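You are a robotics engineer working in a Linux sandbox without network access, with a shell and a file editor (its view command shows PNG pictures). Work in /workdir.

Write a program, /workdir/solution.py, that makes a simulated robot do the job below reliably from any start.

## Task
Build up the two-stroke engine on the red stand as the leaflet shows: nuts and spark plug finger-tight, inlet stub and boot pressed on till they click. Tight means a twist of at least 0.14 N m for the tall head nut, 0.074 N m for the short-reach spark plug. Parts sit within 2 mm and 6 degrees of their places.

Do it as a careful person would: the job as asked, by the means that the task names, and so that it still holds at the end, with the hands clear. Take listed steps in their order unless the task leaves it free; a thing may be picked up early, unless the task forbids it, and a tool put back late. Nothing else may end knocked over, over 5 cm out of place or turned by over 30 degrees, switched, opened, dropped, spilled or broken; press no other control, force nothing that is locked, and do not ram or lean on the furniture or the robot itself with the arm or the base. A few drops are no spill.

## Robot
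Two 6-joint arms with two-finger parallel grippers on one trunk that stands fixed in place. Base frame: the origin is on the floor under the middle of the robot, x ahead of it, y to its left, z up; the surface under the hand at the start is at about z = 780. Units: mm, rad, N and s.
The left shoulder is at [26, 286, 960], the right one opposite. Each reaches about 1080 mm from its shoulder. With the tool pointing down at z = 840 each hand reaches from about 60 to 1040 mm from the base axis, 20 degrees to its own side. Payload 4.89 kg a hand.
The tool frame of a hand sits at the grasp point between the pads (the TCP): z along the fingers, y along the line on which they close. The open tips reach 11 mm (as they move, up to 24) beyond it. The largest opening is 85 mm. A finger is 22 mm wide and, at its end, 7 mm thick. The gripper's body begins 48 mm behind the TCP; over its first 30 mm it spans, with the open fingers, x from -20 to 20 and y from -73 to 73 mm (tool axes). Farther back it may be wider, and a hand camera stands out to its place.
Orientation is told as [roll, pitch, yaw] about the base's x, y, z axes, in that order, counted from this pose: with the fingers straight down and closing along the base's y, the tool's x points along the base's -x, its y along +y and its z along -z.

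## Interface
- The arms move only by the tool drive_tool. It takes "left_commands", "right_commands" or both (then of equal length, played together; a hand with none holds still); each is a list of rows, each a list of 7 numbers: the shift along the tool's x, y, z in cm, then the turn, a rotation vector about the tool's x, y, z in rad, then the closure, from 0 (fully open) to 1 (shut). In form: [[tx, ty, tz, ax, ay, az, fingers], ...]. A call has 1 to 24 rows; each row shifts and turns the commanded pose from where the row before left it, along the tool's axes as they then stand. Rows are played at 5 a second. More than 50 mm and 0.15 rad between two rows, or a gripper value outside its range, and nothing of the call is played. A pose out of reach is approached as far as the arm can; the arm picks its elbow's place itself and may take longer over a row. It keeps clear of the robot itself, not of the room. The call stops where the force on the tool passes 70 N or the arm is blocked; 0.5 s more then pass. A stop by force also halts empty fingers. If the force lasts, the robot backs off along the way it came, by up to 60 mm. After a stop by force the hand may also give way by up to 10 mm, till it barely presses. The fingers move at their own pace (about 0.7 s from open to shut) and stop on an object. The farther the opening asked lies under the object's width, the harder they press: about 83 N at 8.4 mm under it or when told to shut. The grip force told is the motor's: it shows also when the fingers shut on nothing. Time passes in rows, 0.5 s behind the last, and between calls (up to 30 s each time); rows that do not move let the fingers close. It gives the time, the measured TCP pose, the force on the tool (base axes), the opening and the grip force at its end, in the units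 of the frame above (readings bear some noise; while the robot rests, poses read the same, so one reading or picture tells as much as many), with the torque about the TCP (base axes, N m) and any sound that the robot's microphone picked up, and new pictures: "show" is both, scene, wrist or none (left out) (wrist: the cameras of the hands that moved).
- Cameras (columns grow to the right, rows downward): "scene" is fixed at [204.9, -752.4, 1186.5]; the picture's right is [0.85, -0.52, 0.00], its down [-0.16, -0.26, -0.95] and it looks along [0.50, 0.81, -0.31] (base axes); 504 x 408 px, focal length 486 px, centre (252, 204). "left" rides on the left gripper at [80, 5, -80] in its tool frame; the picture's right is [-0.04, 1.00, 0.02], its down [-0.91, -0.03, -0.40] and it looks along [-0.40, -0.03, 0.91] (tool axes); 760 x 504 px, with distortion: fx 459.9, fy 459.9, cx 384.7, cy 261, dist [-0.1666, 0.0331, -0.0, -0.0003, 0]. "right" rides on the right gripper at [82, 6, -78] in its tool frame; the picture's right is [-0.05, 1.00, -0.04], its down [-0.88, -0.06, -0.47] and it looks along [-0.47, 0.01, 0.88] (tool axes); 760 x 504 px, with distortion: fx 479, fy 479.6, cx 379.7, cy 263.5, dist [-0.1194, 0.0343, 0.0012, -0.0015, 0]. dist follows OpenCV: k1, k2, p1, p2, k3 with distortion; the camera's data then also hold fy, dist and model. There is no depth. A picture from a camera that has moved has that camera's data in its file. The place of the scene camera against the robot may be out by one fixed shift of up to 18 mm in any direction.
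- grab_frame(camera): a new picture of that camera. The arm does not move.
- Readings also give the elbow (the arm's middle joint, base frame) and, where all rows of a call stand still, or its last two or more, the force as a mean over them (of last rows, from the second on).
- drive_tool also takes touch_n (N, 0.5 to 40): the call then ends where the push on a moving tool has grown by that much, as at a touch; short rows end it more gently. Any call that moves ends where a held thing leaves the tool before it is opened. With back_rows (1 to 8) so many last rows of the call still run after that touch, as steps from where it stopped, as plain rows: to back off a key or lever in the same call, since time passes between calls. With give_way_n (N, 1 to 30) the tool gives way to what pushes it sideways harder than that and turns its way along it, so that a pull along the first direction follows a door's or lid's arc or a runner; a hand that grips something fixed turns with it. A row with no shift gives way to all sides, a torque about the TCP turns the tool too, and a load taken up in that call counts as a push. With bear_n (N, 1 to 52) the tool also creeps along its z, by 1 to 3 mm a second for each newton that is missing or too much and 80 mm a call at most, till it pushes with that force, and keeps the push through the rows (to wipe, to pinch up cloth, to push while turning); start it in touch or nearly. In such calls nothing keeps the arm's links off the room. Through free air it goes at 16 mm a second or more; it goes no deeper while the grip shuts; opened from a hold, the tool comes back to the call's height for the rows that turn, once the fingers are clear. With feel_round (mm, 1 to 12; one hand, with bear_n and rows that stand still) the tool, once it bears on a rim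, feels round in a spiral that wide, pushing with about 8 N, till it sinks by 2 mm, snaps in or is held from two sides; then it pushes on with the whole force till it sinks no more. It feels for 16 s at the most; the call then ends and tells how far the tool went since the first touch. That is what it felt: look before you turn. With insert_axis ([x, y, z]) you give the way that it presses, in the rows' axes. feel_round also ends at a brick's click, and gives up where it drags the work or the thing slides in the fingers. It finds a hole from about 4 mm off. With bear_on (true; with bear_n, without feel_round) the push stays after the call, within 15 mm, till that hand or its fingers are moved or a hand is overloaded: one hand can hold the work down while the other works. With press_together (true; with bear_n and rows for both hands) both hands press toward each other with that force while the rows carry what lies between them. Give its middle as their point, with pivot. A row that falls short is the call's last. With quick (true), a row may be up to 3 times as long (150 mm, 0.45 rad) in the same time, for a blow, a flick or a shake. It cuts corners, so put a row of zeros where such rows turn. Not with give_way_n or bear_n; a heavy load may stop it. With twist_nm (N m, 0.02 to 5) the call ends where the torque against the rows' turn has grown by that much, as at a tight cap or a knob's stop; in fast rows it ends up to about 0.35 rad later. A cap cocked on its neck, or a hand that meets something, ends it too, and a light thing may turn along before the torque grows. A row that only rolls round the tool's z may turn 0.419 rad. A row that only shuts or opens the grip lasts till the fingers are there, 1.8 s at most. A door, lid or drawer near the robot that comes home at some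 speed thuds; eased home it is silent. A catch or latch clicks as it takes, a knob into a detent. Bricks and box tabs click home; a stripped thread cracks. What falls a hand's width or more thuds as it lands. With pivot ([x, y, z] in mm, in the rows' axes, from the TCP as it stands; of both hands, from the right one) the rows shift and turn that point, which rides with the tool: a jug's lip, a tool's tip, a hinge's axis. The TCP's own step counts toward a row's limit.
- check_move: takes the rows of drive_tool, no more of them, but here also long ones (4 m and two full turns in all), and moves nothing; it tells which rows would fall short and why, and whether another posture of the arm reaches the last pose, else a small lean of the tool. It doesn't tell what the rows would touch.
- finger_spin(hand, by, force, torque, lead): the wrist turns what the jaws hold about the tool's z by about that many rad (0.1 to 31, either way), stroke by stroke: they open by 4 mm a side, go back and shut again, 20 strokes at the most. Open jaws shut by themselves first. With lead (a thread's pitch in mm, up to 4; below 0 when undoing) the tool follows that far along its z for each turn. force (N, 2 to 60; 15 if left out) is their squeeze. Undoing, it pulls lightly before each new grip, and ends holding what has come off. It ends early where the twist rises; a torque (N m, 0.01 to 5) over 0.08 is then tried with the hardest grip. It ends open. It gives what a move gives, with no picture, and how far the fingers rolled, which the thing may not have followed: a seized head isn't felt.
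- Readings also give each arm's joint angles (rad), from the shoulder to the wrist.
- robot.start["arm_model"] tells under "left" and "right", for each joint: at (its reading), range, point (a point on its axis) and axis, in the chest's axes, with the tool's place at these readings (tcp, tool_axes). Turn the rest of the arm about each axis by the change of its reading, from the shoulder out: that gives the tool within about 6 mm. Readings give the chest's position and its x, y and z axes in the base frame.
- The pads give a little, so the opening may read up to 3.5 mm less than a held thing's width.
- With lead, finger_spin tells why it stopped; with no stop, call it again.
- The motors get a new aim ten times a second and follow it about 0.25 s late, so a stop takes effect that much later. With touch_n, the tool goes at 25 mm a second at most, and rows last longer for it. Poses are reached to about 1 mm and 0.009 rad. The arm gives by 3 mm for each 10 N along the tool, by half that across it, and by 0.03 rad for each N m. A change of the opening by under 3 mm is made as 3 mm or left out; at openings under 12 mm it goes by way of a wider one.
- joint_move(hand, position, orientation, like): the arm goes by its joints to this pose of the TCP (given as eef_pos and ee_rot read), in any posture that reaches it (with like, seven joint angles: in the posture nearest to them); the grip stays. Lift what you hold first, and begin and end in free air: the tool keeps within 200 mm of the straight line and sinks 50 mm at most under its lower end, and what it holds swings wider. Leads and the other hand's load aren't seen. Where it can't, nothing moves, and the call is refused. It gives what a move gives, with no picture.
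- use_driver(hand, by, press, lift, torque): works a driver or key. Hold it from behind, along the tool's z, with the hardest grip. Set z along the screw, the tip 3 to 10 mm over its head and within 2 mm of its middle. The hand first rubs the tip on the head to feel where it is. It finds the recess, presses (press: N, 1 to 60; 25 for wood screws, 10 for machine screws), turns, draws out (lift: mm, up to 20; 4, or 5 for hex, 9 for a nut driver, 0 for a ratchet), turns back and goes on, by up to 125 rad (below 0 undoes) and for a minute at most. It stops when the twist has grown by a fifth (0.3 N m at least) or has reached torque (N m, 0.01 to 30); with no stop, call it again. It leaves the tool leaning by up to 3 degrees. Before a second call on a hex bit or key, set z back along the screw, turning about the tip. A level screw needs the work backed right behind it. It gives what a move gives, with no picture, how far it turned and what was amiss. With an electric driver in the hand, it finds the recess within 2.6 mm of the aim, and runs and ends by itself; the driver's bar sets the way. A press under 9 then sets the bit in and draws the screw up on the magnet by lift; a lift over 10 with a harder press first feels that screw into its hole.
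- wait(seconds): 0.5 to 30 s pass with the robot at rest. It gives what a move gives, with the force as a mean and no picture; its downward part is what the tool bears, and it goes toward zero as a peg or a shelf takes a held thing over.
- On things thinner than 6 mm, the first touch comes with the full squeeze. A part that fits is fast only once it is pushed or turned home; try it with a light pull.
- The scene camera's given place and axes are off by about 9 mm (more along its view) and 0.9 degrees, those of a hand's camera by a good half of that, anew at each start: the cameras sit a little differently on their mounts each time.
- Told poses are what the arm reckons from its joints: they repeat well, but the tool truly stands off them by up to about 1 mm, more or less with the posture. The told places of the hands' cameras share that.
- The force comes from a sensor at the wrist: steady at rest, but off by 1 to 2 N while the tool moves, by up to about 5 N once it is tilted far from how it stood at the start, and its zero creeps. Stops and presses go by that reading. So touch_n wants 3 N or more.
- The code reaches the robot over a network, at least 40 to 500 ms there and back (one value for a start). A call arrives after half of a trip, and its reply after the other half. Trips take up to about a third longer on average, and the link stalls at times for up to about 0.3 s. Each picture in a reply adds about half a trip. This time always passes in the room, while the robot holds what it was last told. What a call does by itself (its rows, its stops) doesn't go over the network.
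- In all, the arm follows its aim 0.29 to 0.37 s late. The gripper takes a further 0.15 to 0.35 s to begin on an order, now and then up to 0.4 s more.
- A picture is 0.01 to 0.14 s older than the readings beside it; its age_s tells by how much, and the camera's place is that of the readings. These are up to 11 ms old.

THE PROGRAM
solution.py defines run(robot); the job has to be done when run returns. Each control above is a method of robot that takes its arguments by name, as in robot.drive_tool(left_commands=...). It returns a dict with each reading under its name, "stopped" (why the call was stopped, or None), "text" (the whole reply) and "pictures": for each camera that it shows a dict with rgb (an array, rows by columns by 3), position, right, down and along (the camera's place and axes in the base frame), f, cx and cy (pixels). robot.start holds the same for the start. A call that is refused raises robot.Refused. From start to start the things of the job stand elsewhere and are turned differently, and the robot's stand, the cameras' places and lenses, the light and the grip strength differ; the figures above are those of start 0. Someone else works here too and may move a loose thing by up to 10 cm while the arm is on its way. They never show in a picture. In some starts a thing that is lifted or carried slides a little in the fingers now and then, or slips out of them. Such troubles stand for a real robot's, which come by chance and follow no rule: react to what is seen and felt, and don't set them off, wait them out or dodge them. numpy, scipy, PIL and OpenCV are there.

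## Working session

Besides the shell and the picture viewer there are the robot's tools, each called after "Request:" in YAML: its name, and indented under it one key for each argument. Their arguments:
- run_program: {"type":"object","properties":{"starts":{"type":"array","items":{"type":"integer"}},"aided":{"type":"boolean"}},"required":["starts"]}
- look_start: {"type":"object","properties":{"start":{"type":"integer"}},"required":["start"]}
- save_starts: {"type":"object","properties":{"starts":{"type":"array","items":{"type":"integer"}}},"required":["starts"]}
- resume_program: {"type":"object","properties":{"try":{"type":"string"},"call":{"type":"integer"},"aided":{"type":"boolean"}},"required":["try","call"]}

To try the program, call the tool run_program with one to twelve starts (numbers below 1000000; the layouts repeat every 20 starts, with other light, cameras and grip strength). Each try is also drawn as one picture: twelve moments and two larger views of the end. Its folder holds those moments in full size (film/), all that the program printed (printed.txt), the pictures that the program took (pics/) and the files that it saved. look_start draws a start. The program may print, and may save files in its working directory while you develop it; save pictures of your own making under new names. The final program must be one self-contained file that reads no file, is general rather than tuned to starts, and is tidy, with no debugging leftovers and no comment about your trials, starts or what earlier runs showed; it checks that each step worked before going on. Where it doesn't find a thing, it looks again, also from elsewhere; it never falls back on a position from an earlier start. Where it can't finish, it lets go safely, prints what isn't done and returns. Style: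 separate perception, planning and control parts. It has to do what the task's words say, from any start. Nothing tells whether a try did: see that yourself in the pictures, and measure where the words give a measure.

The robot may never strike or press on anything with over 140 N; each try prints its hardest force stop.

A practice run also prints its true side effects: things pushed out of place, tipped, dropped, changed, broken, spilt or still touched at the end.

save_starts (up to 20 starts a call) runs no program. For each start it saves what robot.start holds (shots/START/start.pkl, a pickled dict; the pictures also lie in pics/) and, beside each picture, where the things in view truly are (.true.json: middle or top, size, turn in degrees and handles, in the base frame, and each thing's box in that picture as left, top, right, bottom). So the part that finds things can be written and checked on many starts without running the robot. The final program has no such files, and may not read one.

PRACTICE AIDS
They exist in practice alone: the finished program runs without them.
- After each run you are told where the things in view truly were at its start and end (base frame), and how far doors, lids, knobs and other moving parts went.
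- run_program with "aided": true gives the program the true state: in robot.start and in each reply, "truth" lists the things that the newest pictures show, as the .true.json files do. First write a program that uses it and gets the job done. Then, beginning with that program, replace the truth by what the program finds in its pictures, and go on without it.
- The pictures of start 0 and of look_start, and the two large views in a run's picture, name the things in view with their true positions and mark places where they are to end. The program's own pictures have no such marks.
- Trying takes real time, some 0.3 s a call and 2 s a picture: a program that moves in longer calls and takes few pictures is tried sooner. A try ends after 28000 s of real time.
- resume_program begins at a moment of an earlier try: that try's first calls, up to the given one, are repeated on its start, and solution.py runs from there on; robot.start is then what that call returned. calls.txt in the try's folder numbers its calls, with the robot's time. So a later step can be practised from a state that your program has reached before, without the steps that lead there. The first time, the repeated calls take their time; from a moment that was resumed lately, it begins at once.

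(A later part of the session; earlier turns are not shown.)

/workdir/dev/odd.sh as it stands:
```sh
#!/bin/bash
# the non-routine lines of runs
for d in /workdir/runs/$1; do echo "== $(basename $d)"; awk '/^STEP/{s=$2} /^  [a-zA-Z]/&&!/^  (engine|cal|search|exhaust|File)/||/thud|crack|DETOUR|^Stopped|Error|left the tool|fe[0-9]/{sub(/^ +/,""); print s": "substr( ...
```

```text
                                                                                                                                                                                                                                                                                                                                                                                                                                                                                                                                                                                                                                                                                                                                                                                                                                                                                                                                                                                                                                                                                                                                                                                                                                                                                                                                                                                                                                                                                                                                                                                                                                                                                                                                                                                                                                                                                                                                                                                                                                                                                                 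                                                                                                                                                                                                                                                                                                                                                                                                                                                                           
END real 5711 step 17

start 215: the program ran to its end; ended at 1946 s after 810 calls; force stops 0; side effects: none; picture: runs/035_start215/film.png
truly, at the start (base frame, mm): reed valve block middle [613.0, -94.0, 815.0], turned 64.0 degrees; green base gasket middle [509.0, 263.0, 809.0], turned -86.0 degrees; finned cylinder barrel middle [702.0, 235.0, 834.0], turned 78.0 degrees; copper head gasket middle [499.0, 391.0, 809.0], turned -69.0 degrees; cylinder head middle [629.0, 394.0, 816.0], turned 129.0 degrees; hollow dowel middle [617.0, -213.0, 802.0], turned 124.0 degrees; head washer middle [506.0, -126.0, 805.0], turned -104.0 degrees; hollow dowel middle [660.0, -250.0, 802.0], turned -65.0 degrees; head washer middle [512.0, -168.0, 805.0], turned -68.0 degrees; head washer middle [518.0, -212.0, 805.0], turned -94.0 degrees; head washer middle [523.0, -254.0, 805.0], turned -76.0 degrees; rubber inlet stub middle [648.0, -189.0, 811.0], turned -147.0 degrees; tall head nut middle [585.0, -210.0, 802.0], turned 48.0 degrees; tall head nut middle [508.0, -298.0, 802.0], turned 105.0 degrees; tall head nut middle [566.0, -300.0, 802.0], turned 58.0 degrees; tall head nut middle [690.0, -240.0, 802.0], turned 90.0 degrees
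truly, at the end (base frame, mm): reed valve block middle [662.0, 8.0, 860.0], turned 95.0 degrees; finned cylinder barrel middle [650.0, 81.0, 904.0], turned -85.0 degrees; cylinder head middle [656.0, 81.0, 956.0], turned 95.0 degrees; rubber inlet stub middle [662.0, 8.0, 885.0], turned -83.0 degrees; tall head nut middle [626.0, 106.0, 973.0], turned 89.0 degrees; tall head nut middle [686.0, 56.0, 973.0], turned 71.0 degrees; tall head nut middle [631.0, 51.0, 973.0], turned 68.0 degrees; tall head nut middle [681.0, 111.0, 973.0], turned 78.0 degrees; short-reach spark plug middle [656.0, 81.0, 975.0], turned -145.0 degrees; spark plug boot middle [656.0, 81.0, 1001.0], turned -95.0 degrees
                                                                                                                                                                                                                                                                                                                                                                                                                                                                                                                                                                                                                                                                                                                                                                                                                                                                                                                                                                                                                                                                                                                                                                                                                                                                                                                                                                                                                                                                                                                                                                                                                                                                                                                                                            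                                                                                                                                                                                                                                                                                                                                                                                                                                                                                                                                                                                                                                                                                                                                                                                                                
END real 5744 step 17

start 216: the program did not end by itself; ended at 56 s after 23 calls; force stops 0; side effects: none; picture: runs/035_start216/film.png
truly, at the start (base frame, mm): reed valve block middle [633.0, -160.0, 813.0], turned 169.0 degrees; green base gasket middle [568.0, 201.0, 806.0], turned -86.0 degrees; finned cylinder barrel middle [771.0, 229.0, 833.0], turned 95.0 degrees; copper head gasket middle [559.0, 334.0, 806.0], turned -70.0 degrees; cylinder head middle [689.0, 325.0, 814.0], turned -149.0 degrees; hollow dowel middle [763.0, -191.0, 800.0], turned -174.0 degrees; head washer middle [565.0, -153.0, 803.0], turned 98.0 degrees; hollow dowel middle [689.0, -125.0, 800.0], turned -124.0 degrees; head washer middle [567.0, -198.0, 803.0], turned -78.0 degrees; head washer middle [568.0, -243.0, 803.0], turned 104.0 degrees; head washer middle [569.0, -288.0, 803.0], turned 59.0 degrees; rubber inlet stub middle [730.0, -294.0, 809.0], turned 165.0 degrees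; tall head nut middle [682.0, -323.0, 800.0], turned 107.0 degrees; tall head nut middle [706.0, -132.0, 800.0], turned 22.0 degrees; tall head nut middle [788.0, -322.0, 800.0], turned -106.0 degrees; tall head nut middle [559.0, -336.0, 800.0], turned -129.0 degrees
truly, at the end (base frame, mm): reed valve block middle [633.0, -160.0, 813.0], turned 169.0 degrees; green base gasket middle [568.0, 201.0, 806.0], turned -86.0 degrees; finned cylinder barrel middle [771.0, 229.0, 833.0], turned 95.0 degrees; copper head gasket middle [559.0, 334.0, 806.0], turned -70.0 degrees; cylinder head middle [689.0, 325.0, 814.0], turned -149.0 degrees; hollow dowel middle [763.0, -191.0, 800.0], turned -174.0 degrees; head washer middle [565.0, -153.0, 803.0], turned 98.0 degrees; hollow dowel middle [689.0, -125.0, 800.0], turned -124.0 degrees; head washer middle [567.0, -198.0, 803.0], turned -78.0 degrees; head washer middle [568.0, -243.0, 803.0], turned 104.0 degrees; head washer middle [569.0, -288.0, 803.0], turned 59.0 degrees; rubber inlet stub middle [730.0, -294.0, 809.0], turned 165.0 degrees; tall head nut middle [682.0, -323.0, 800.0], turned 107.0 degrees; tall head nut middle [706.0, -132.0, 800.0], turned 22.0 degrees; tall head nut middle [788.0, -322.0, 800.0], turned -106.0 degrees; tall head nut middle [559.0, -336.0, 800.0], turned -129.0 degrees
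  engine 0.75 [690.7   30.24 780.  ] y-85.7 t0.0 s 1.0388
  cal 6 981 0.15 [-3.32  4.34 11.66] [-1.48 -5.23 -0.68]
  engine 0.77 [695.9   25.1  782.62] y-85.7 t0.0 s 1.0168
  engine 0.77 [695.9   25.1  782.62] y-85.7 t0.0 s 1.0168
  cal 11 1540 0.22 [-3.23  4.74 10.67] [-0.69 -5.97  1.04]
  engine 0.77 [695.95  25.03 782.39] y-85.8 t0.0 s 1.0201
  engine 0.77 [695.95  25.03 782.39] y-85.8 t0.0 s 1.0201

start 217: the program ran to its end; ended at 2000 s after 838 calls; force stops 0; side effects: none; picture: runs/035_start217/film.png
truly, at the start (base frame, mm): reed valve block middle [741.0, -315.0, 804.0], turned 79.0 degrees; green base gasket middle [670.0, 124.0, 797.0], turned -100.0 degrees; finned cylinder barrel middle [793.0, 103.0, 822.0], turned -133.0 degrees; copper head gasket middle [692.0, 237.0, 797.0], turned -129.0 degrees; cylinder head middle [814.0, 216.0, 805.0], turned -100.0 degrees; hollow dowel middle [705.0, -485.0, 789.0], turned -14.0 degrees; head washer middle [565.0, -269.0, 792.0], turned 60.0 degrees; hollow dowel middle [526.0, -445.0, 789.0], turned -49.0 degrees; head washer middle [556.0, -313.0, 792.0], turned -82.0 degrees; head washer middle [548.0, -357.0, 792.0], turned 69.0 degrees; head washer middle [539.0, -402.0, 792.0], turned 67.0 degrees; rubber inlet stub middle [595.0, -452.0, 798.0], turned 161.0 degrees; tall head nut middle [667.0, -398.0, 789.0], turned 31.0 degrees; tall head nut middle [634.0, -470.0, 789.0], turned 147.0 degrees; tall head nut middle [519.0, -384.0, 789.0], turned -69.0 degrees; tall head nut middle [678.0, -430.0, 789.0], turned 44.0 degrees
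truly, at the end (base frame, mm): reed valve block middle [783.0, -168.0, 849.0], turned 106.0 degrees; finned cylinder barrel middle [757.0, -98.0, 895.0], turned -74.0 degrees; cylinder head middle [763.0, -96.0, 948.0], turned 106.0 degrees; rubber inlet stub middle [783.0, -168.0, 875.0], turned -96.0 degrees; tall head nut middle [743.0, -131.0, 966.0], turned 101.0 degrees; tall head nut middle [798.0, -115.0, 966.0], turned 52.0 degrees; tall head nut middle [727.0, -76.0, 966.0], turned 104.0 degrees; tall head nut middle [782.0, -60.0, 966.0], turned 106.0 degrees; short-reach spark plug middle [763.0, -96.0, 968.0], turned -178.0 degrees; spark plug boot middle [763.0, -96.0, 995.0], turned -172.0 degrees
                                                                                                                                                                                                                                                                                                                                                                                                                                                                                                                                                                                                                                                                                                                                                                                                                                                                                                                                                                                                                                                                                                                                                                                                                                                                                                                                                                                                                                                                                                                                                                                                                                                                                                                                         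                                                                                                                                                                                                                                                                                                                                                                                                                                                                                                                                                                                                                                                                                                                                                                                                                                   
END real 5592 step 17

start 218: the program ran to its end; ended at 1529 s after 840 calls; force stops 0; side effects: none; picture: runs/035_start218/film.png
truly, at the start (base frame, mm): reed valve block middle [686.0, -269.0, 802.0], turned -4.0 degrees; green base gasket middle [525.0, 261.0, 797.0], turned -82.0 degrees; finned cylinder barrel middle [715.0, 255.0, 822.0], turned 135.0 degrees; copper head gasket middle [504.0, 375.0, 797.0], turned 100.0 degrees; cylinder head middle [633.0, 394.0, 805.0], turned -82.0 degrees; hollow dowel middle [739.0, -261.0, 788.0], turned -165.0 degrees; head washer middle [547.0, -127.0, 791.0], turned -82.0 degrees; hollow dowel middle [621.0, -112.0, 788.0], turned -169.0 degrees; head washer middle [557.0, -171.0, 791.0], turned 85.0 degrees; head washer middle [568.0, -214.0, 791.0], turned 98.0 degrees; head washer middle [578.0, -257.0, 791.0], turned -89.0 degrees; rubber inlet stub middle [663.0, -173.0, 798.0], turned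 -107.0 degrees; tall head nut middle [603.0, -143.0, 788.0], turned -150.0 degrees; tall head nut middle [521.0, -117.0, 788.0], turned -24.0 degrees; tall head nut middle [622.0, -277.0, 788.0], turned -142.0 degrees; tall head nut middle [574.0, -288.0, 788.0], turned 65.0 degrees
truly, at the end (base frame, mm): reed valve block middle [652.0, 16.0, 848.0], turned 95.0 degrees; finned cylinder barrel middle [638.0, 89.0, 893.0], turned -85.0 degrees; cylinder head middle [645.0, 90.0, 946.0], turned 95.0 degrees; rubber inlet stub middle [652.0, 16.0, 873.0], turned -39.0 degrees; tall head nut middle [670.0, 120.0, 963.0], turned 127.0 degrees; tall head nut middle [614.0, 115.0, 963.0], turned 33.0 degrees; tall head nut middle [619.0, 59.0, 963.0], turned 92.0 degrees; tall head nut middle [676.0, 64.0, 963.0], turned 60.0 degrees; short-reach spark plug middle [645.0, 90.0, 965.0], turned -130.0 degrees; spark plug boot middle [645.0, 90.0, 992.0], turned -144.0 degrees
                                                                                                                                                                                                                                                                                                                                                                                                                                                                                                                                                                                                                                                                                                                                                                                                                                                                                                                                                                                                                                                                                                                                                                                                                                                                                                                                                                                                                                                            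                                                                                                                                                                                                                                                                                                                                                                                                                                                                                                                                                                                                                                                                                                                                                                                                                                                                                                                                                                                                                                                                                                                
END real 4300 step 17
```

```bash
cd /workdir && ls runs | tail -15 && cat /tmp/t22.out | tail -30
```

```text
034_start2
034_start6
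034_start8
035_start203
035_start204
035_start205
035_start207
035_start209
035_start210
035_start211
035_start214
035_start215
035_start216
035_start217
035_start218
0 RE 76 IN 74 DO 68 58 WA 86 85 84 84 NU 57 56 53 53 SP 58 BO 72 | false d36 n29 w26 t45
3 RE 70 IN 80 DO 78 71 WA 87 87 87 87 NU 57 55 55 53 SP 55 BO 68 | false d50 n40 w37 t569
5 RE 76 IN 68 DO 74 66 WA 83 83 82 76 NU 55 50 50 47 SP 51 BO 73 | false n34 w32 t84
7 RE 73 IN 75 DO 63 58 WA 87 85 85 85 NU 56 51 49 48 SP 50 BO 79 | false d41 n34 w36 t76
10 RE 55 IN 75 DO 69 64 WA 77 74 74 74 NU 56 54 54 52 SP 52 BO 67 | false w50 n29 t77
17 RE 75 IN 77 DO 75 62 WA 84 84 84 83 NU 59 56 54 54 SP 56 BO 73 | false n29 d24 t62
111 RE 64 IN 82 DO 68 68 WA 87 87 87 87 NU 59 58 56 51 SP 51 BO 73 | false n33 w32 d26 t87
114 RE 73 IN 70 DO 51 51 WA 89 89 87 86 NU 46 44 42 39 SP 50 BO 79 | false d46 n34 w27 t109
116 RE 68 IN 74 DO 71 61 WA 90 89 89 89 NU 46 46 43 26? SP 50 BO 75 | false n40 d35 w29 t62
118 RE 79 IN 78 DO 78 60 WA 86 84 84 84 NU 59 59 57 55 SP 59 BO 72 | false n31 w31 d24 t62
101 RE 76 IN 75 DO 73 69 WA 90 89 88 85 NU 56 54 50 45 SP 50 BO 79 | false w60 n36 d39 t62
6 RE 79 IN 78 DO 74 65 WA 90 89 88 88 NU 62 62 61 58 SP 62 BO 76 | false d42 w40 n26 t45
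8 RE 69 IN 75 DO 77 75 WA 87 87 87 86 NU 48 48 41 33? SP 49 BO 69 | false n51 d47 w29 t615
12 RE 71 IN 74 DO 70 59 WA 90 90 89 89 NU 51 50 47 46 SP 49 BO 75 | false w57 n32 d35 t86
113 RE 71 IN 80 DO 71 68 WA 90 89 88 88 NU 64 59 57 56 SP 57 BO 74 | false d40 n25 t67
115 RE 64 IN 74 DO 49 43 WA 87 87 87 84 NU 43 40 39 39 SP 52 BO 70 | false w48 d40 n33 t84
117 RE 75 IN 81 DO 76 71 WA 85 85 84 82 NU 59 57 54 52 SP 59 BO 74 | false n32 d27 w29 t63
119 RE 67 IN 74 DO 63 52 WA 88 88 87 86 NU 57 50 49 45 SP 54 BO 80 | false w40 d30 t90
107 RE 81 IN 78 DO 71 70 WA 87 86 85 85 NU 60 58 54 53 SP 51 BO 80 | false d45 w44 n32 t85
```

```bash
cd /workdir && ls runs/035_start216 runs/035_start216/pics && cat runs/035_start216/printed.txt | cut -c1-250 | tail -40 && cat runs/035_start216/calls.txt | cut -c1-200 | tail -30; free -m
```

```text
runs/035_start216:
calls.txt
film
film.png
pics
printed.txt
solution.py

runs/035_start216/pics:
000_left.json
000_left.png
000_right.json
000_right.png
000_scene.json
000_scene.png
004_right.json
004_right.png
007_right.json
007_right.png
010_right.json
010_right.png
012_right.json
012_right.png
015_right.json
015_right.png
018_right.json
018_right.png
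021_right.json
021_right.png
024_right.json
024_right.png
026_right.json
026_right.png
029_right.json
029_right.png
031_right.json
031_right.png
  engine 0.75 [690.7   30.24 780.  ] y-85.7 t0.0 s 1.0388
  cal 6 981 0.15 [-3.32  4.34 11.66] [-1.48 -5.23 -0.68]
  engine 0.77 [695.9   25.1  782.62] y-85.7 t0.0 s 1.0168
  engine 0.77 [695.9   25.1  782.62] y-85.7 t0.0 s 1.0168
  cal 11 1540 0.22 [-3.23  4.74 10.67] [-0.69 -5.97  1.04]
  engine 0.77 [695.95  25.03 782.39] y-85.8 t0.0 s 1.0201
  engine 0.77 [695.95  25.03 782.39] y-85.8 t0.0 s 1.0201
1 3.3 s drive_tool
2 6.5 s drive_tool
3 6.9 s grab_frame
4 13.4 s drive_tool
5 13.8 s grab_frame
6 18.4 s drive_tool
7 18.8 s grab_frame
8 23.2 s drive_tool
9 23.6 s grab_frame
10 26.8 s drive_tool
11 27.1 s grab_frame
12 30.5 s drive_tool
13 30.8 s grab_frame
14 37.1 s drive_tool
15 37.5 s grab_frame
16 42.9 s drive_tool
17 43.3 s grab_frame
18 47.5 s drive_tool
19 47.9 s grab_frame
20 52.1 s drive_tool
21 52.4 s grab_frame
22 55.4 s drive_tool
23 55.8 s grab_frame
               total        used        free      shared  buff/cache   available
Mem:            3984         373        3622          13         225        3611
Swap:              0           0           0
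```

```bash
cd /workdir && (dmesg 2>/dev/null | tail -5); cat /sys/fs/cgroup/memory.events 2>/dev/null; cat /sys/fs/cgroup/memory.peak 2>/dev/null; cat src/e_search.py
```

```text
# =====================================================================================
# Perception: finding things
# =====================================================================================

LOOSELY = dict(rise=4.0, tilt=0.15, reaches=(12, 9, 6, 4, 3, 2, 2))     # how to refine a thing that may not be level


def grid(centre, reach, step):
    """Level places in a rectangle round the centre."""
    xs, ys = (np.arange(-(r // step), r // step + 1) * step for r in np.broadcast_to(reach, 2))
    return centre + np.stack(np.meshgrid(xs, ys, [0.0]), -1).reshape(-1, 3)


def resting(kind, R, scale, perch=0.0):
    """The pose in which a thing, turned so, rests on level ground with its middle over the origin."""
    pose = Pose(-R @ kind.middle * scale, R, scale)
    return pose.shifted(UP * (perch * scale - pose(kind.shape.skin)[:, 2].min()))


def stances(kind, scale):
    """All the ways in which a thing may stand or lie."""
    poses = []
    for tilt in np.radians(kind.tilts):
        sector = 2 * np.pi if tilt else 2 * np.pi / kind.folds if kind.folds else 0.0
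        count = max(1, round(sector * (kind.height / 2 if tilt else kind.radius) / (1.5 * kind.step)))
        for perch in kind.perches:
            poses += [resting(kind, turn_z(sector * k / count) @ turn_y(tilt), scale, perch) for k in range(count)]
    return poses


def in_sight(places, view, covers):
    """At which of the places the view would show a small thing."""
    inside = view.sees(view.project(places))
    inside[inside] = ~covered(places[inside] + UP * 6, view, covers)
    return inside


def busiest(kind, places, views, share, covers=()):
    """That share of the places at which the pictures show the most edges."""
    total, seen = np.zeros(len(places)), np.full(len(places), 0.3)
    for view in views:
        pixels, inside = view.project(places + kind.middle), in_sight(places, view, covers)
        size = int(max(2 * kind.radius, kind.height) * view.focal[0] / norm(places.mean(0) - view.pose.p)) + 3
        total += np.sqrt(np.abs(sample(cv2.blur(norm(view.edges) ** 2, (size, size)), pixels))) * inside
        seen += inside
    return places[np.argsort(-total / seen)[:max(5000, int(share * len(places)))]]


def sweep(shape, poses, places, views, step, count, covers=()):
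    """Tries every pose at every place, and returns the best few, no two of them close together."""
    scores = np.zeros((len(places), len(poses)))
    seen = np.full(len(places), 0.7)
    tiles = np.unique((places[:, :2] - places[:, :2].min(0)) // 130, axis=0, return_inverse=True)[1].ravel()
    for view in views:
        grain = view.grain(round(max(1.0, 0.6 * step * view.focal[0] / norm(places.mean(0) - view.pose.p)), 1))
        inside = in_sight(places, view, covers)
        seen += inside
        for tile in np.unique(tiles[inside]):
            members = np.flatnonzero(inside & (tiles == tile))
            middle = places[members].mean(0)
            for k, pose in enumerate(poses):
                points, tangents = shape.outline_from(pose.inverse()(view.pose.p - middle), shape.detail)
                points, ahead = pose(points), pose(points + tangents)
                angles = 2 * heading((view.project(middle + ahead) - view.project(middle + points)).T)
                found = sample(grain, view.project(places[members, None] + points))
                scores[members, k] -= (found[..., 0] @ np.cos(angles) + found[..., 1] @ np.sin(angles)) / len(points)
    best, rating = scores.argmax(1), scores.max(1) / seen
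    found = []
    while len(found) < count and rating.max() > 0:
        k = rating.argmax()
        found.append(poses[best[k]].shifted(places[k]))
        rating[norm(places - places[k]) < 2.5 * step] = 0
    return found


def rated(kind, pose, views, covers=()):
    return Thing(kind, pose, support(kind.shape, pose, views, covers) * likeness(kind, pose, views, covers))


def best_of(things):
    return max(things, key=lambda thing: thing.score)


def rolled(kind, pose):
    """The pose, and for a hexagon also the one that has corners where the first has flats."""
    return [pose @ Pose(np.zeros(3), turn_z(np.radians(twist))) for twist in (0, *kind.twists * (not kind.folds))]


def rolled_like(kind, pose, other):
    """The pose; but for a thing that may be rolled any way about its axis, rolled as in the other pose."""
    return pose if kind.folds else replace(pose, R=turn_between(other.axis, pose.axis) @ other.R)


def refine(kind, guess, views, covers=(), rise=2.0, tilt=0.05, reaches=(8, 5, 3, 2, 2)):
    """The thing that the pictures show near the guessed pose."""
    doubt = leeway((4, 4, rise), (tilt, tilt, 0.2))
    return rated(kind, fit(kind.shape, guess, views, doubt, covers, reaches), views, covers)


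def right_way_round(thing, views, covers=(), **how):
    """Chooses among the poses in which the thing would look nearly the same."""
    kind = thing.kind
    lying = bool(abs(thing.pose.axis[2]) < 0.7)
    for across, angles in ((True, (-20, 20) * lying), (True, (180,) * kind.two_ended), (False, kind.twists)):
        pose = thing.pose
        hinge = pose.axis if not across else unit(np.cross(UP, pose.axis)) if lying else pose.R[:, 1]
        guesses = [nudged(pose, np.r_[0, 0, 0, hinge * angle, 0], kind.middle) for angle in np.radians(angles)]
        thing = best_of([thing] + [refine(kind, guess, views, covers, **how) for guess in guesses])
    return thing


def grounded(thing, ground_z, views, covers):
    """The thing at rest on level ground, unless the pictures clearly show it otherwise."""
    kind, pose = thing.kind, thing.pose
    tilt = min(np.radians(kind.tilts), key=lambda tilt: abs(tilt - pose.tilt))
    R = turn(unit(np.cross(UP, pose.axis)) * (tilt - pose.tilt)) @ pose.R
    rest = resting(kind, R, pose.scale).shifted(at_height(thing.middle, ground_z))
    level = refine(kind, rest, views, covers, rise=0.02, tilt=0.001)
    if kind.height > 20 or abs(rest(kind.middle)[2] - thing.middle[2]) > 3:
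        level = refine(kind, Pose(thing.middle - R @ kind.middle * pose.scale, R, pose.scale), views, covers, tilt=0.0)
    return level if level.score > 0.88 * thing.score else thing


def polished(thing, views, covers):
    """The thing after a finer search round about, which sets a fit right that has latched onto the wrong edges."""
    kind = thing.kind
    poses = [Pose(UP * z, turn_z(yaw)) @ thing.pose.shifted(-thing.middle)
             for z in (-6, -3, 0, 3, 6) for yaw in (-0.12, -0.06, 0, 0.06, 0.12)]
    guesses = sweep(kind.shape, poses, grid(thing.middle, 9, 1.5), views, 2, 3)
    return best_of([thing] + [refine(kind, guess, views, covers, reaches=(3, 2, 2, 2)) for guess in guesses])


def tipped(thing, views, covers):
    """The thing after a search among the poses in which it would lean on something; it is scored down for that freedom."""
    kind = thing.kind
    leans = [turn(turn_z(k * np.pi / 4)[:, 0] * tilt) for k in range(8) for tilt in (0.2, 0.4, 0.65)]
    poses = [Pose(UP * z, lean @ turn_z(yaw)) @ thing.pose.shifted(-thing.middle)
             for lean in leans for yaw in (-0.5, -0.25, 0, 0.25, 0.5) for z in (-6, 2, 10)]
    guesses = sweep(kind.shape, poses, grid(thing.middle, 3 * kind.step, kind.step), views, kind.step, 2)
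    leaning = best_of([thing] + [refine(kind, guess, views, covers, **LOOSELY) for guess in guesses])
    leaning = right_way_round(polished(leaning, views, covers), views, covers)
    return replace(leaning, score=0.85 * leaning.score)


def candidates(kind, places, views, scale, count, covers=()):
    """The likeliest things of a kind that rest at any of these places."""
    places, many = busiest(kind, places, views, 0.3, covers), 6 * count + round(500 / kind.radius)
    guesses = sweep(kind.shape, stances(kind, scale), places, views, kind.step, many, covers)
    things = sorted((refine(kind, guess, views, covers) for guess in guesses), key=lambda thing: -thing.score)
    things = [right_way_round(thing, views, covers) for thing in things[:count + 1 + round(16 / kind.radius + 0.5)]]
    return [right_way_round(polished(thing, views, covers), views, covers) for thing in things]


def overlap(one, other):
    """Whether the two things would have to share some space."""
    def within(a, b):
        core = a.pose(a.kind.middle + 0.7 * (a.kind.shape.skin - a.kind.middle))
        return np.mean(b.kind.shape.distance(b.pose.inverse()(core)) < -1) > 0.35
    return within(one, other) or within(other, one) or (one.kind is other.kind and norm(one.middle - other.middle) < 8)


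def shown(thing, views, covers):
    """The share of the thing's edges that other bodies leave in sight."""
    return len(edge_scores(thing.kind.shape, thing.pose, views, covers)) / len(edge_scores(thing.kind.shape, thing.pose, views))


def credited(thing, ground, views, covers, doubted):
    """The thing, scored lower where it would be mostly hidden, sunk, afloat, or where a close look has found nothing."""
    sunk, afloat = ground.rise(thing.skin, -8) > 3, ground.rise(thing.skin, 4) < -4 - max(thing.kind.perches)
    doubts = sunk + afloat + sum(overlap(thing, other) for other in doubted)
    return replace(thing, score=thing.score * min(1.0, 0.4 + shown(thing, views, covers)) * 0.7 ** doubts)


def pick_out(wanted, seen, known):
    """The surest of the things seen, up to so many of each kind, leaving out those known already."""
    found = []
    for thing in sorted(seen, key=lambda thing: -thing.sureness):
        room = sum(other.kind is thing.kind for other in found) < wanted[thing.kind]
        if room and not any(overlap(thing, other) for other in [*found, *known]):
            found.append(thing)
    return found


def look_again(thing, view, covers):
    """The thing as one close picture shows it, if it has stayed within a finger's breadth of where it was."""
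    kind, pose = thing.kind, thing.pose
    variants = rolled(kind, pose)
    rocking = 0.03 * (len(variants) > 1)
    doubt = leeway((3, 3, 0.0), (rocking, rocking, 0.2 * bool(kind.folds or rocking or pose.tilt > 0.3)))
    centred = [variant.shifted(-thing.middle) for variant in variants]
    guesses = variants + sweep(kind.shape, centred, grid(thing.middle, 12, 1), [view], 1, 4)
    poses = [fit(kind.shape, guess, [view], doubt, covers, (10, 7, 5, 3, 2, 2)) for guess in guesses]
    seen = best_of(rated(kind, pose, [view], covers) for pose in poses)
    if kind.two_ended and abs(pose.axis[2]) < 0.15:
        swapped = nudged(seen.pose, np.r_[0, 0, 0, UP * np.pi, 0], kind.middle)
        other = rated(kind, fit(kind.shape, swapped, [view], doubt, covers), [view], covers)
        return other if other.score > 1.1 * seen.score else seen
    return seen


def exhaust_side(barrel, views):
    """The barrel's pose among the four that differ only in where the exhaust is, and how clearly it wins."""
    exhaust = BARREL.shape.near(np.array([0, -75, 37]), 33)
    poses = [barrel.pose @ Pose(np.zeros(3), turn_z(k * np.pi / 2)) for k in range(4)]
    evidence = np.array([np.sum(edge_scores(exhaust, pose, views) - 0.3) for pose in poses])
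    second, first = np.sort(evidence)[-2:]
    return poses[evidence.argmax()], min(2 * first, first - second)


def in_fingers(kind, held, tool, upright, view, covers):
    """The thing in the fingers, in the tool's frame. `upright` are the room's axes in that frame as it was gripped.

    One picture tells little of its distance, so it counts as turned or slid only where that fits much better."""
    def best_fit(shift, spin, slides=((0, 0, 0),)):
        doubt = block_diag(shift, guess.R * (spin, spin, 0.04 if kind.folds else 0.3), 0)
        guesses = [pose.shifted(slide) for pose in rolled(kind, guess) for slide in slides]
        poses = [fit(kind.shape, pose, [view], doubt, covers, (10, 7, 5, 3, 2, 2)) for pose in guesses]
        return best_of(rated(kind, pose, [view], covers) for pose in poses)

    guess = tool @ held
    snug, sway = tool.R @ upright * (0.6, 0.6, 0.01), 1 / kind.radius
    options = [best_fit(snug, 0.001), best_fit(snug, sway)]
    strayed = [0.25 * max(0.0, norm(thing.middle - guess(kind.middle)) - 1) for thing in options]
    for way in (tool.axis, -UP):
        options.append(best_fit(kind.radius / 30 * np.eye(3) + 3 * np.outer(way, way), sway, np.outer((0, -6, 6, 12), way)))
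    handicaps = np.array([strayed[0], strayed[1] + 0.2, 0.45, 0.45]) * (0.3 if kind.folds else 1)
    best = options[np.argmax([thing.score for thing in options] / (1 + handicaps))]
    return replace(best, pose=rolled_like(kind, tool.inverse() @ best.pose, held))
```

```bash
cd /workdir && dev/odd.sh '035*' 170 14
```

```text
== 035_start203
14: plan DETOUR nut [ 524. -202.  786.] 4.1/1.3 a1.57 h10 p1.5 s0 open 8.0 fall 0.0
15: plan DETOUR nut [ 506. -350.  778.] 5.2/2.5 a-1.57 h10 p1 s0 E open 8.0 fall 0.0
15: 1460 be8,fe3.5 d[ 2.8 -0.7 -4.3] F[-0.2 -1.4  2.1] Tz0.07 w12.8/47 it sank and bears again, or is held from two sides; the commanded pose 
== 035_start204
1: 250  d[-0.3  0.  -0.2] F[ 0.4 -1.   0.3] Tz0.00 w28.5/10 the held thing left the tool; the commanded pose is now the measured o 
2: 352 be8,fe3.5 d[ 0.3  0.1 -1.7] F[-1.7  0.1  0.7] Tz0.01 w10.5/37 it sank and bears again, or is held from two sides; the commanded pose 
3: 437 be8,fe3.5 d[-0.8 -0.3 -1.8] F[ 1.2 -1.6 -0.7] Tz-0.01 w10.5/43 it sank and bears again, or is held from two sides; the commanded pose 
8: 790 be8,fe3.5 d[ 0.  -1.1  0.1] F[ 0.1 -1.   0.6] Tz-0.01 w15.3/62 it sank and bears again, or is held from two sides; the commanded pose 
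12: the nut is gone from its place
13: the nut has moved
14: plan DETOUR nut [ 737. -417.  797.] 4.8/2.1 a1.57 h10 p1 s0 E open 8.0 fall 0.0
15: plan DETOUR nut [ 743. -283.  796.] 4.5/1.9 a1.57 h10 p1 s0 E open 8.0 fall 0.0
15: the nut has moved
15: plan DETOUR nut [ 743. -284.  796.] 4.5/1.9 a1.57 h10 p1 s0 E open 8.0 fall 0.0
17: plan DETOUR boot [ 556. -309.  799.] 4.3/2.1 a1.57 h22 p2 s0 E open 8.0 fall 0.0
17: the fingers missed the boot
17: plan DETOUR boot [ 559. -311.  799.] 5.5/3.3 a2.07 h10 p3 s0 open 8.0 fall 0.0
== 035_start205
1: the inlet stub is gone from its place
8: 715 be8,fe3.5 d[-2.1 -1.9  0.1] F[ 0.9 -2.5  7.7] Tz0.05 w14.0/77  
8: 744 be8,fe3.5 d[ 1.5 -2.3  0.2] F[1.  1.4 6.8] Tz0.01 w14.0/78  
8: 770 be8,fe3.5 d[-1.6 -1.4  0.2] F[ 0.8 -2.8  7.2] Tz0.05 w14.0/78  
8: the washer does not go on
13: the nut slipped out
15: plan DETOUR nut [ 705. -412.  792.] 4.9/2.2 a-1.57 h10 p1 s0 E open 8.0 fall 0.0
15: 1550 be8,fe3.5 d[ 3.  -0.5 -3.5] F[ 2.4  0.2 -0.4] Tz0.13 w11.2/76 it sank and bears again, or is held from two sides; the commanded pose 
16: the spark plug has moved
17: the boot has moved
== 035_start207
1: 207  d[0.  0.1 0.3] F[-0.1  0.5 -0.2] Tz0.01 w26.0/2 the held thing left the tool; the commanded pose is now the measured o 
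1: 240  d[ 0.6 -1.2 25.5] F[-0.3  0.3 -0.3] Tz-0.01 w19.2/0 the held thing left the tool; the commanded pose is now the measured o 
2: 307 heard: thud
3: the fingers cannot get at the dowel
3: the fingers missed the dowel
      3 3: the fingers cannot get at the dowel
3: plan DETOUR dowel [ 712. -274.  810.] 9.4/1.6 a1.57 h9 p1.5 s0 open 8.0 fall 0.0
3: the dowel has moved
3: plan DETOUR dowel [ 723. -278.  810.] 9.4/1.6 a1.57 h9 p1.5 s0 open 8.0 fall 0.0
3: the fingers missed the dowel
3: the fingers cannot get at the dowel
3: plan DETOUR dowel [ 729. -291.  795.] 30.9/22.9 a-1.57 h9 p1.5 s0 open 8.0 fall 0.0
3: the dowel is gone from its place
3: the dowel has moved
== 035_start209
2: 303 be8,fe3.5 d[-0.1 -1.  -0.6] F[2.2 0.8 4.2] Tz-0.14 w9.6/57 it sank and bears again, or is held from two sides; the commanded pose 
3: 489 be8,fe3.5 d[ -1.5   0.5 -83.8] F[-1.1 -1.1 -0.7] Tz-0.10 w9.6/54  
3: 524  d[ 0.   1.4 83.7] F[ 0.  -0.9  0.4] Tz0.01 w5.6/0 the held thing left the tool; the commanded pose is now the measured o 
15: plan DETOUR nut [ 508. -259.  786.] 4.2/1.7 a2.07 h7 p1 s0 open 8.0 fall 0.0
17: plan DETOUR boot [ 456. -213.  797.] 4.1/2.0 a1.57 h10 p3 s0 open 8.0 fall 0.0
== 035_start210
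0: plan DETOUR reed block [642. -91. 796.] 6.7/3.3 a1.25 h27 p4 s0 open 8.0 fall 0.0
0: the reed block is gone from its place
2: 482 be8,fe3.5 d[ 0.  -1.3 -0.4] F[-0.8 -1.3 -1.2] Tz-0.03 w10.5/26 it sank and bears again, or is held from two sides; the commanded pose 
2: 528 heard: thud, thud, thud, thud
3: the dowel is gone from its place
3: plan DETOUR dowel [511. -97. 790.] 30.7/22.9 a-1.57 h7 p1 s-7 E open 8.0 fall 0.0
3: the fingers don't get down to the dowel
3: plan DETOUR dowel [ 642. -342.  789.] 10.7/2.4 a1.57 h9 p1.5 s0 open 8.0 fall 0.0
      2 3: the dowel is gone from its place
3: plan DETOUR dowel [ 619. -339.  792.] 31.5/23.3 a1.57 h7 p1 s0 E open 4.0 fall 0.0
3: the dowel is gone from its place
3: plan DETOUR dowel [ 585. -210.  790.] 32.1/23.8 a1.57 h7 p1 s0 E open 4.0 fall 0.0
3: the fingers don't get down to the dowel
3: the fingers cannot get at the dowel
== 035_start211
0: plan DETOUR reed block [ 693. -164.  802.] 10.8/3.1 a1.25 h27 p4 s0 open 8.0 fall 0.0
2: 324 be8,fe3.5 d[ 0.3  0.7 -0.2] F[-1.3  0.7  1.2] Tz-0.10 w9.6/86 it sank and bears again, or is held from two sides; the commanded pose 
3: 385 be8,fe3.5 d[ 0.6  1.2 -0.6] F[ 0.4 -1.9  0.8] Tz-0.02 w9.6/86 it sank and bears again, or is held from two sides; the commanded pose 
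      2 4: the base gasket slipped out
5: the barrel has moved
14: plan DETOUR nut [ 536. -370.  799.] 4.5/1.8 a2.07 h7 p1 s0 open 8.0 fall 0.0
14: the nut has moved
14: plan DETOUR nut [ 535. -365.  799.] 5.1/2.4 a1.57 h10 p-2.5 s0 E open 8.0 fall 0.0
15: plan DETOUR nut [ 660. -269.  798.] 6.3/3.6 a1.57 h10 p1.5 s-8 open 4.0 fall 0.0
== 035_start214
2: 354 be8,fe3.5 d[ 0.4 -0.8 -0.6] F[1.1 2.  0.4] Tz-0.02 w9.5/60 it sank and bears again, or is held from two sides; the commanded pose 
3: 434 be8,fe3.5 d[-0.1  1.3 -1.2] F[-0.6 -1.9  1.2] Tz-0.09 w9.5/60 it sank and bears again, or is held from two sides; the commanded pose 
      2 12: the nut has moved
13: the nut is gone from its place
14: the nut has moved
14: plan DETOUR nut [ 453. -355.  803.] 5.1/2.5 a1.57 h10 p1.5 s-8 open 8.0 fall 0.0
14: the nut has moved
14: 1439  d[-0.3  0.1 26.4] F[-0.3 -1.   0.4] Tz-0.10 w5.3/0 the held thing left the tool; the commanded pose is now the measured o 
14: the nut slipped out
15: plan DETOUR nut [ 346. -383.  798.] 5.2/2.1 a2.30 h7 p1 s0 open 8.0 fall 0.0
17: plan DETOUR boot [ 523. -344.  806.] 4.1/2.0 a1.57 h22 p2 s0 E open 8.0 fall 0.0
17: the fingers missed the boot
17: plan DETOUR boot [ 522. -343.  806.] 4.3/2.1 a1.57 h10 p3 s0 open 8.0 fall 0.0
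== 035_start215
15: plan DETOUR nut [ 690. -241.  802.] 5.4/2.7 a1.57 h10 p-2.5 s0 E open 8.0 fall 0.0
15: the nut has moved
15: 1521 be8,fe3.5 d[-2.9 -2.7 -6.2] F[ 0.5  2.2 -0.2] Tz-0.25 w4.4/0 the held thing left the tool; the commanded pose is now the measured o 
15: the nut slipped out
== 035_start216
== 035_start217
2: the dowel is gone from its place
2: 362 be8,fe3.5 d[ 0.3  0.2 -1.7] F[-1.5  0.   2.8] Tz0.04 w10.0/63 it sank and bears again, or is held from two sides; the commanded pose 
9: 796 be8,fe3.5 d[-0.4 -0.9  0. ] F[1.3 0.7 0.2] Tz-0.01 w15.2/67 it sank and bears again, or is held from two sides; the commanded pose 
14: the nut has moved
14: plan DETOUR nut [ 669. -401.  788.] 4.5/1.8 a1.57 h10 p1 s0 E open 8.0 fall 0.0
14: 1404 be8,fe3.5 d[ 0.1  0.4 -2.4] F[ 1.4 -0.2  3.7] Tz-0.03 w14.0/57 it sank and bears again, or is held from two sides; the commanded pose 
== 035_start218
1: 223  d[ 0.  -0.2  0.8] F[ 0.2 -0.4  0.4] Tz0.00 w26.6/13 the held thing left the tool; the commanded pose is now the measured o 
3: 365 be8,fe3.5 d[ -2.    1.9 -84.4] F[ 0.6 -0.7 -0.1] Tz0.00 w10.0/43  
5: 530 be8,fe3.5 d[-0.6 -0.3 -9.5] F[-0.5 -0.1 -2.3] Tz-0.02 w24.4/40 it sank and bears again, or is held from two sides; the commanded pose 
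15: plan DETOUR nut [ 603. -143.  788.] 4.8/2.0 a1.57 h10 p1 s0 E open 8.0 fall 0.0
15: the nut has moved
16: plan DETOUR spark plug [ 699. -135.  792.] 5.1/3.0 a1.57 h30.5 p3 s0 E open 8.0 fall 0.0
```

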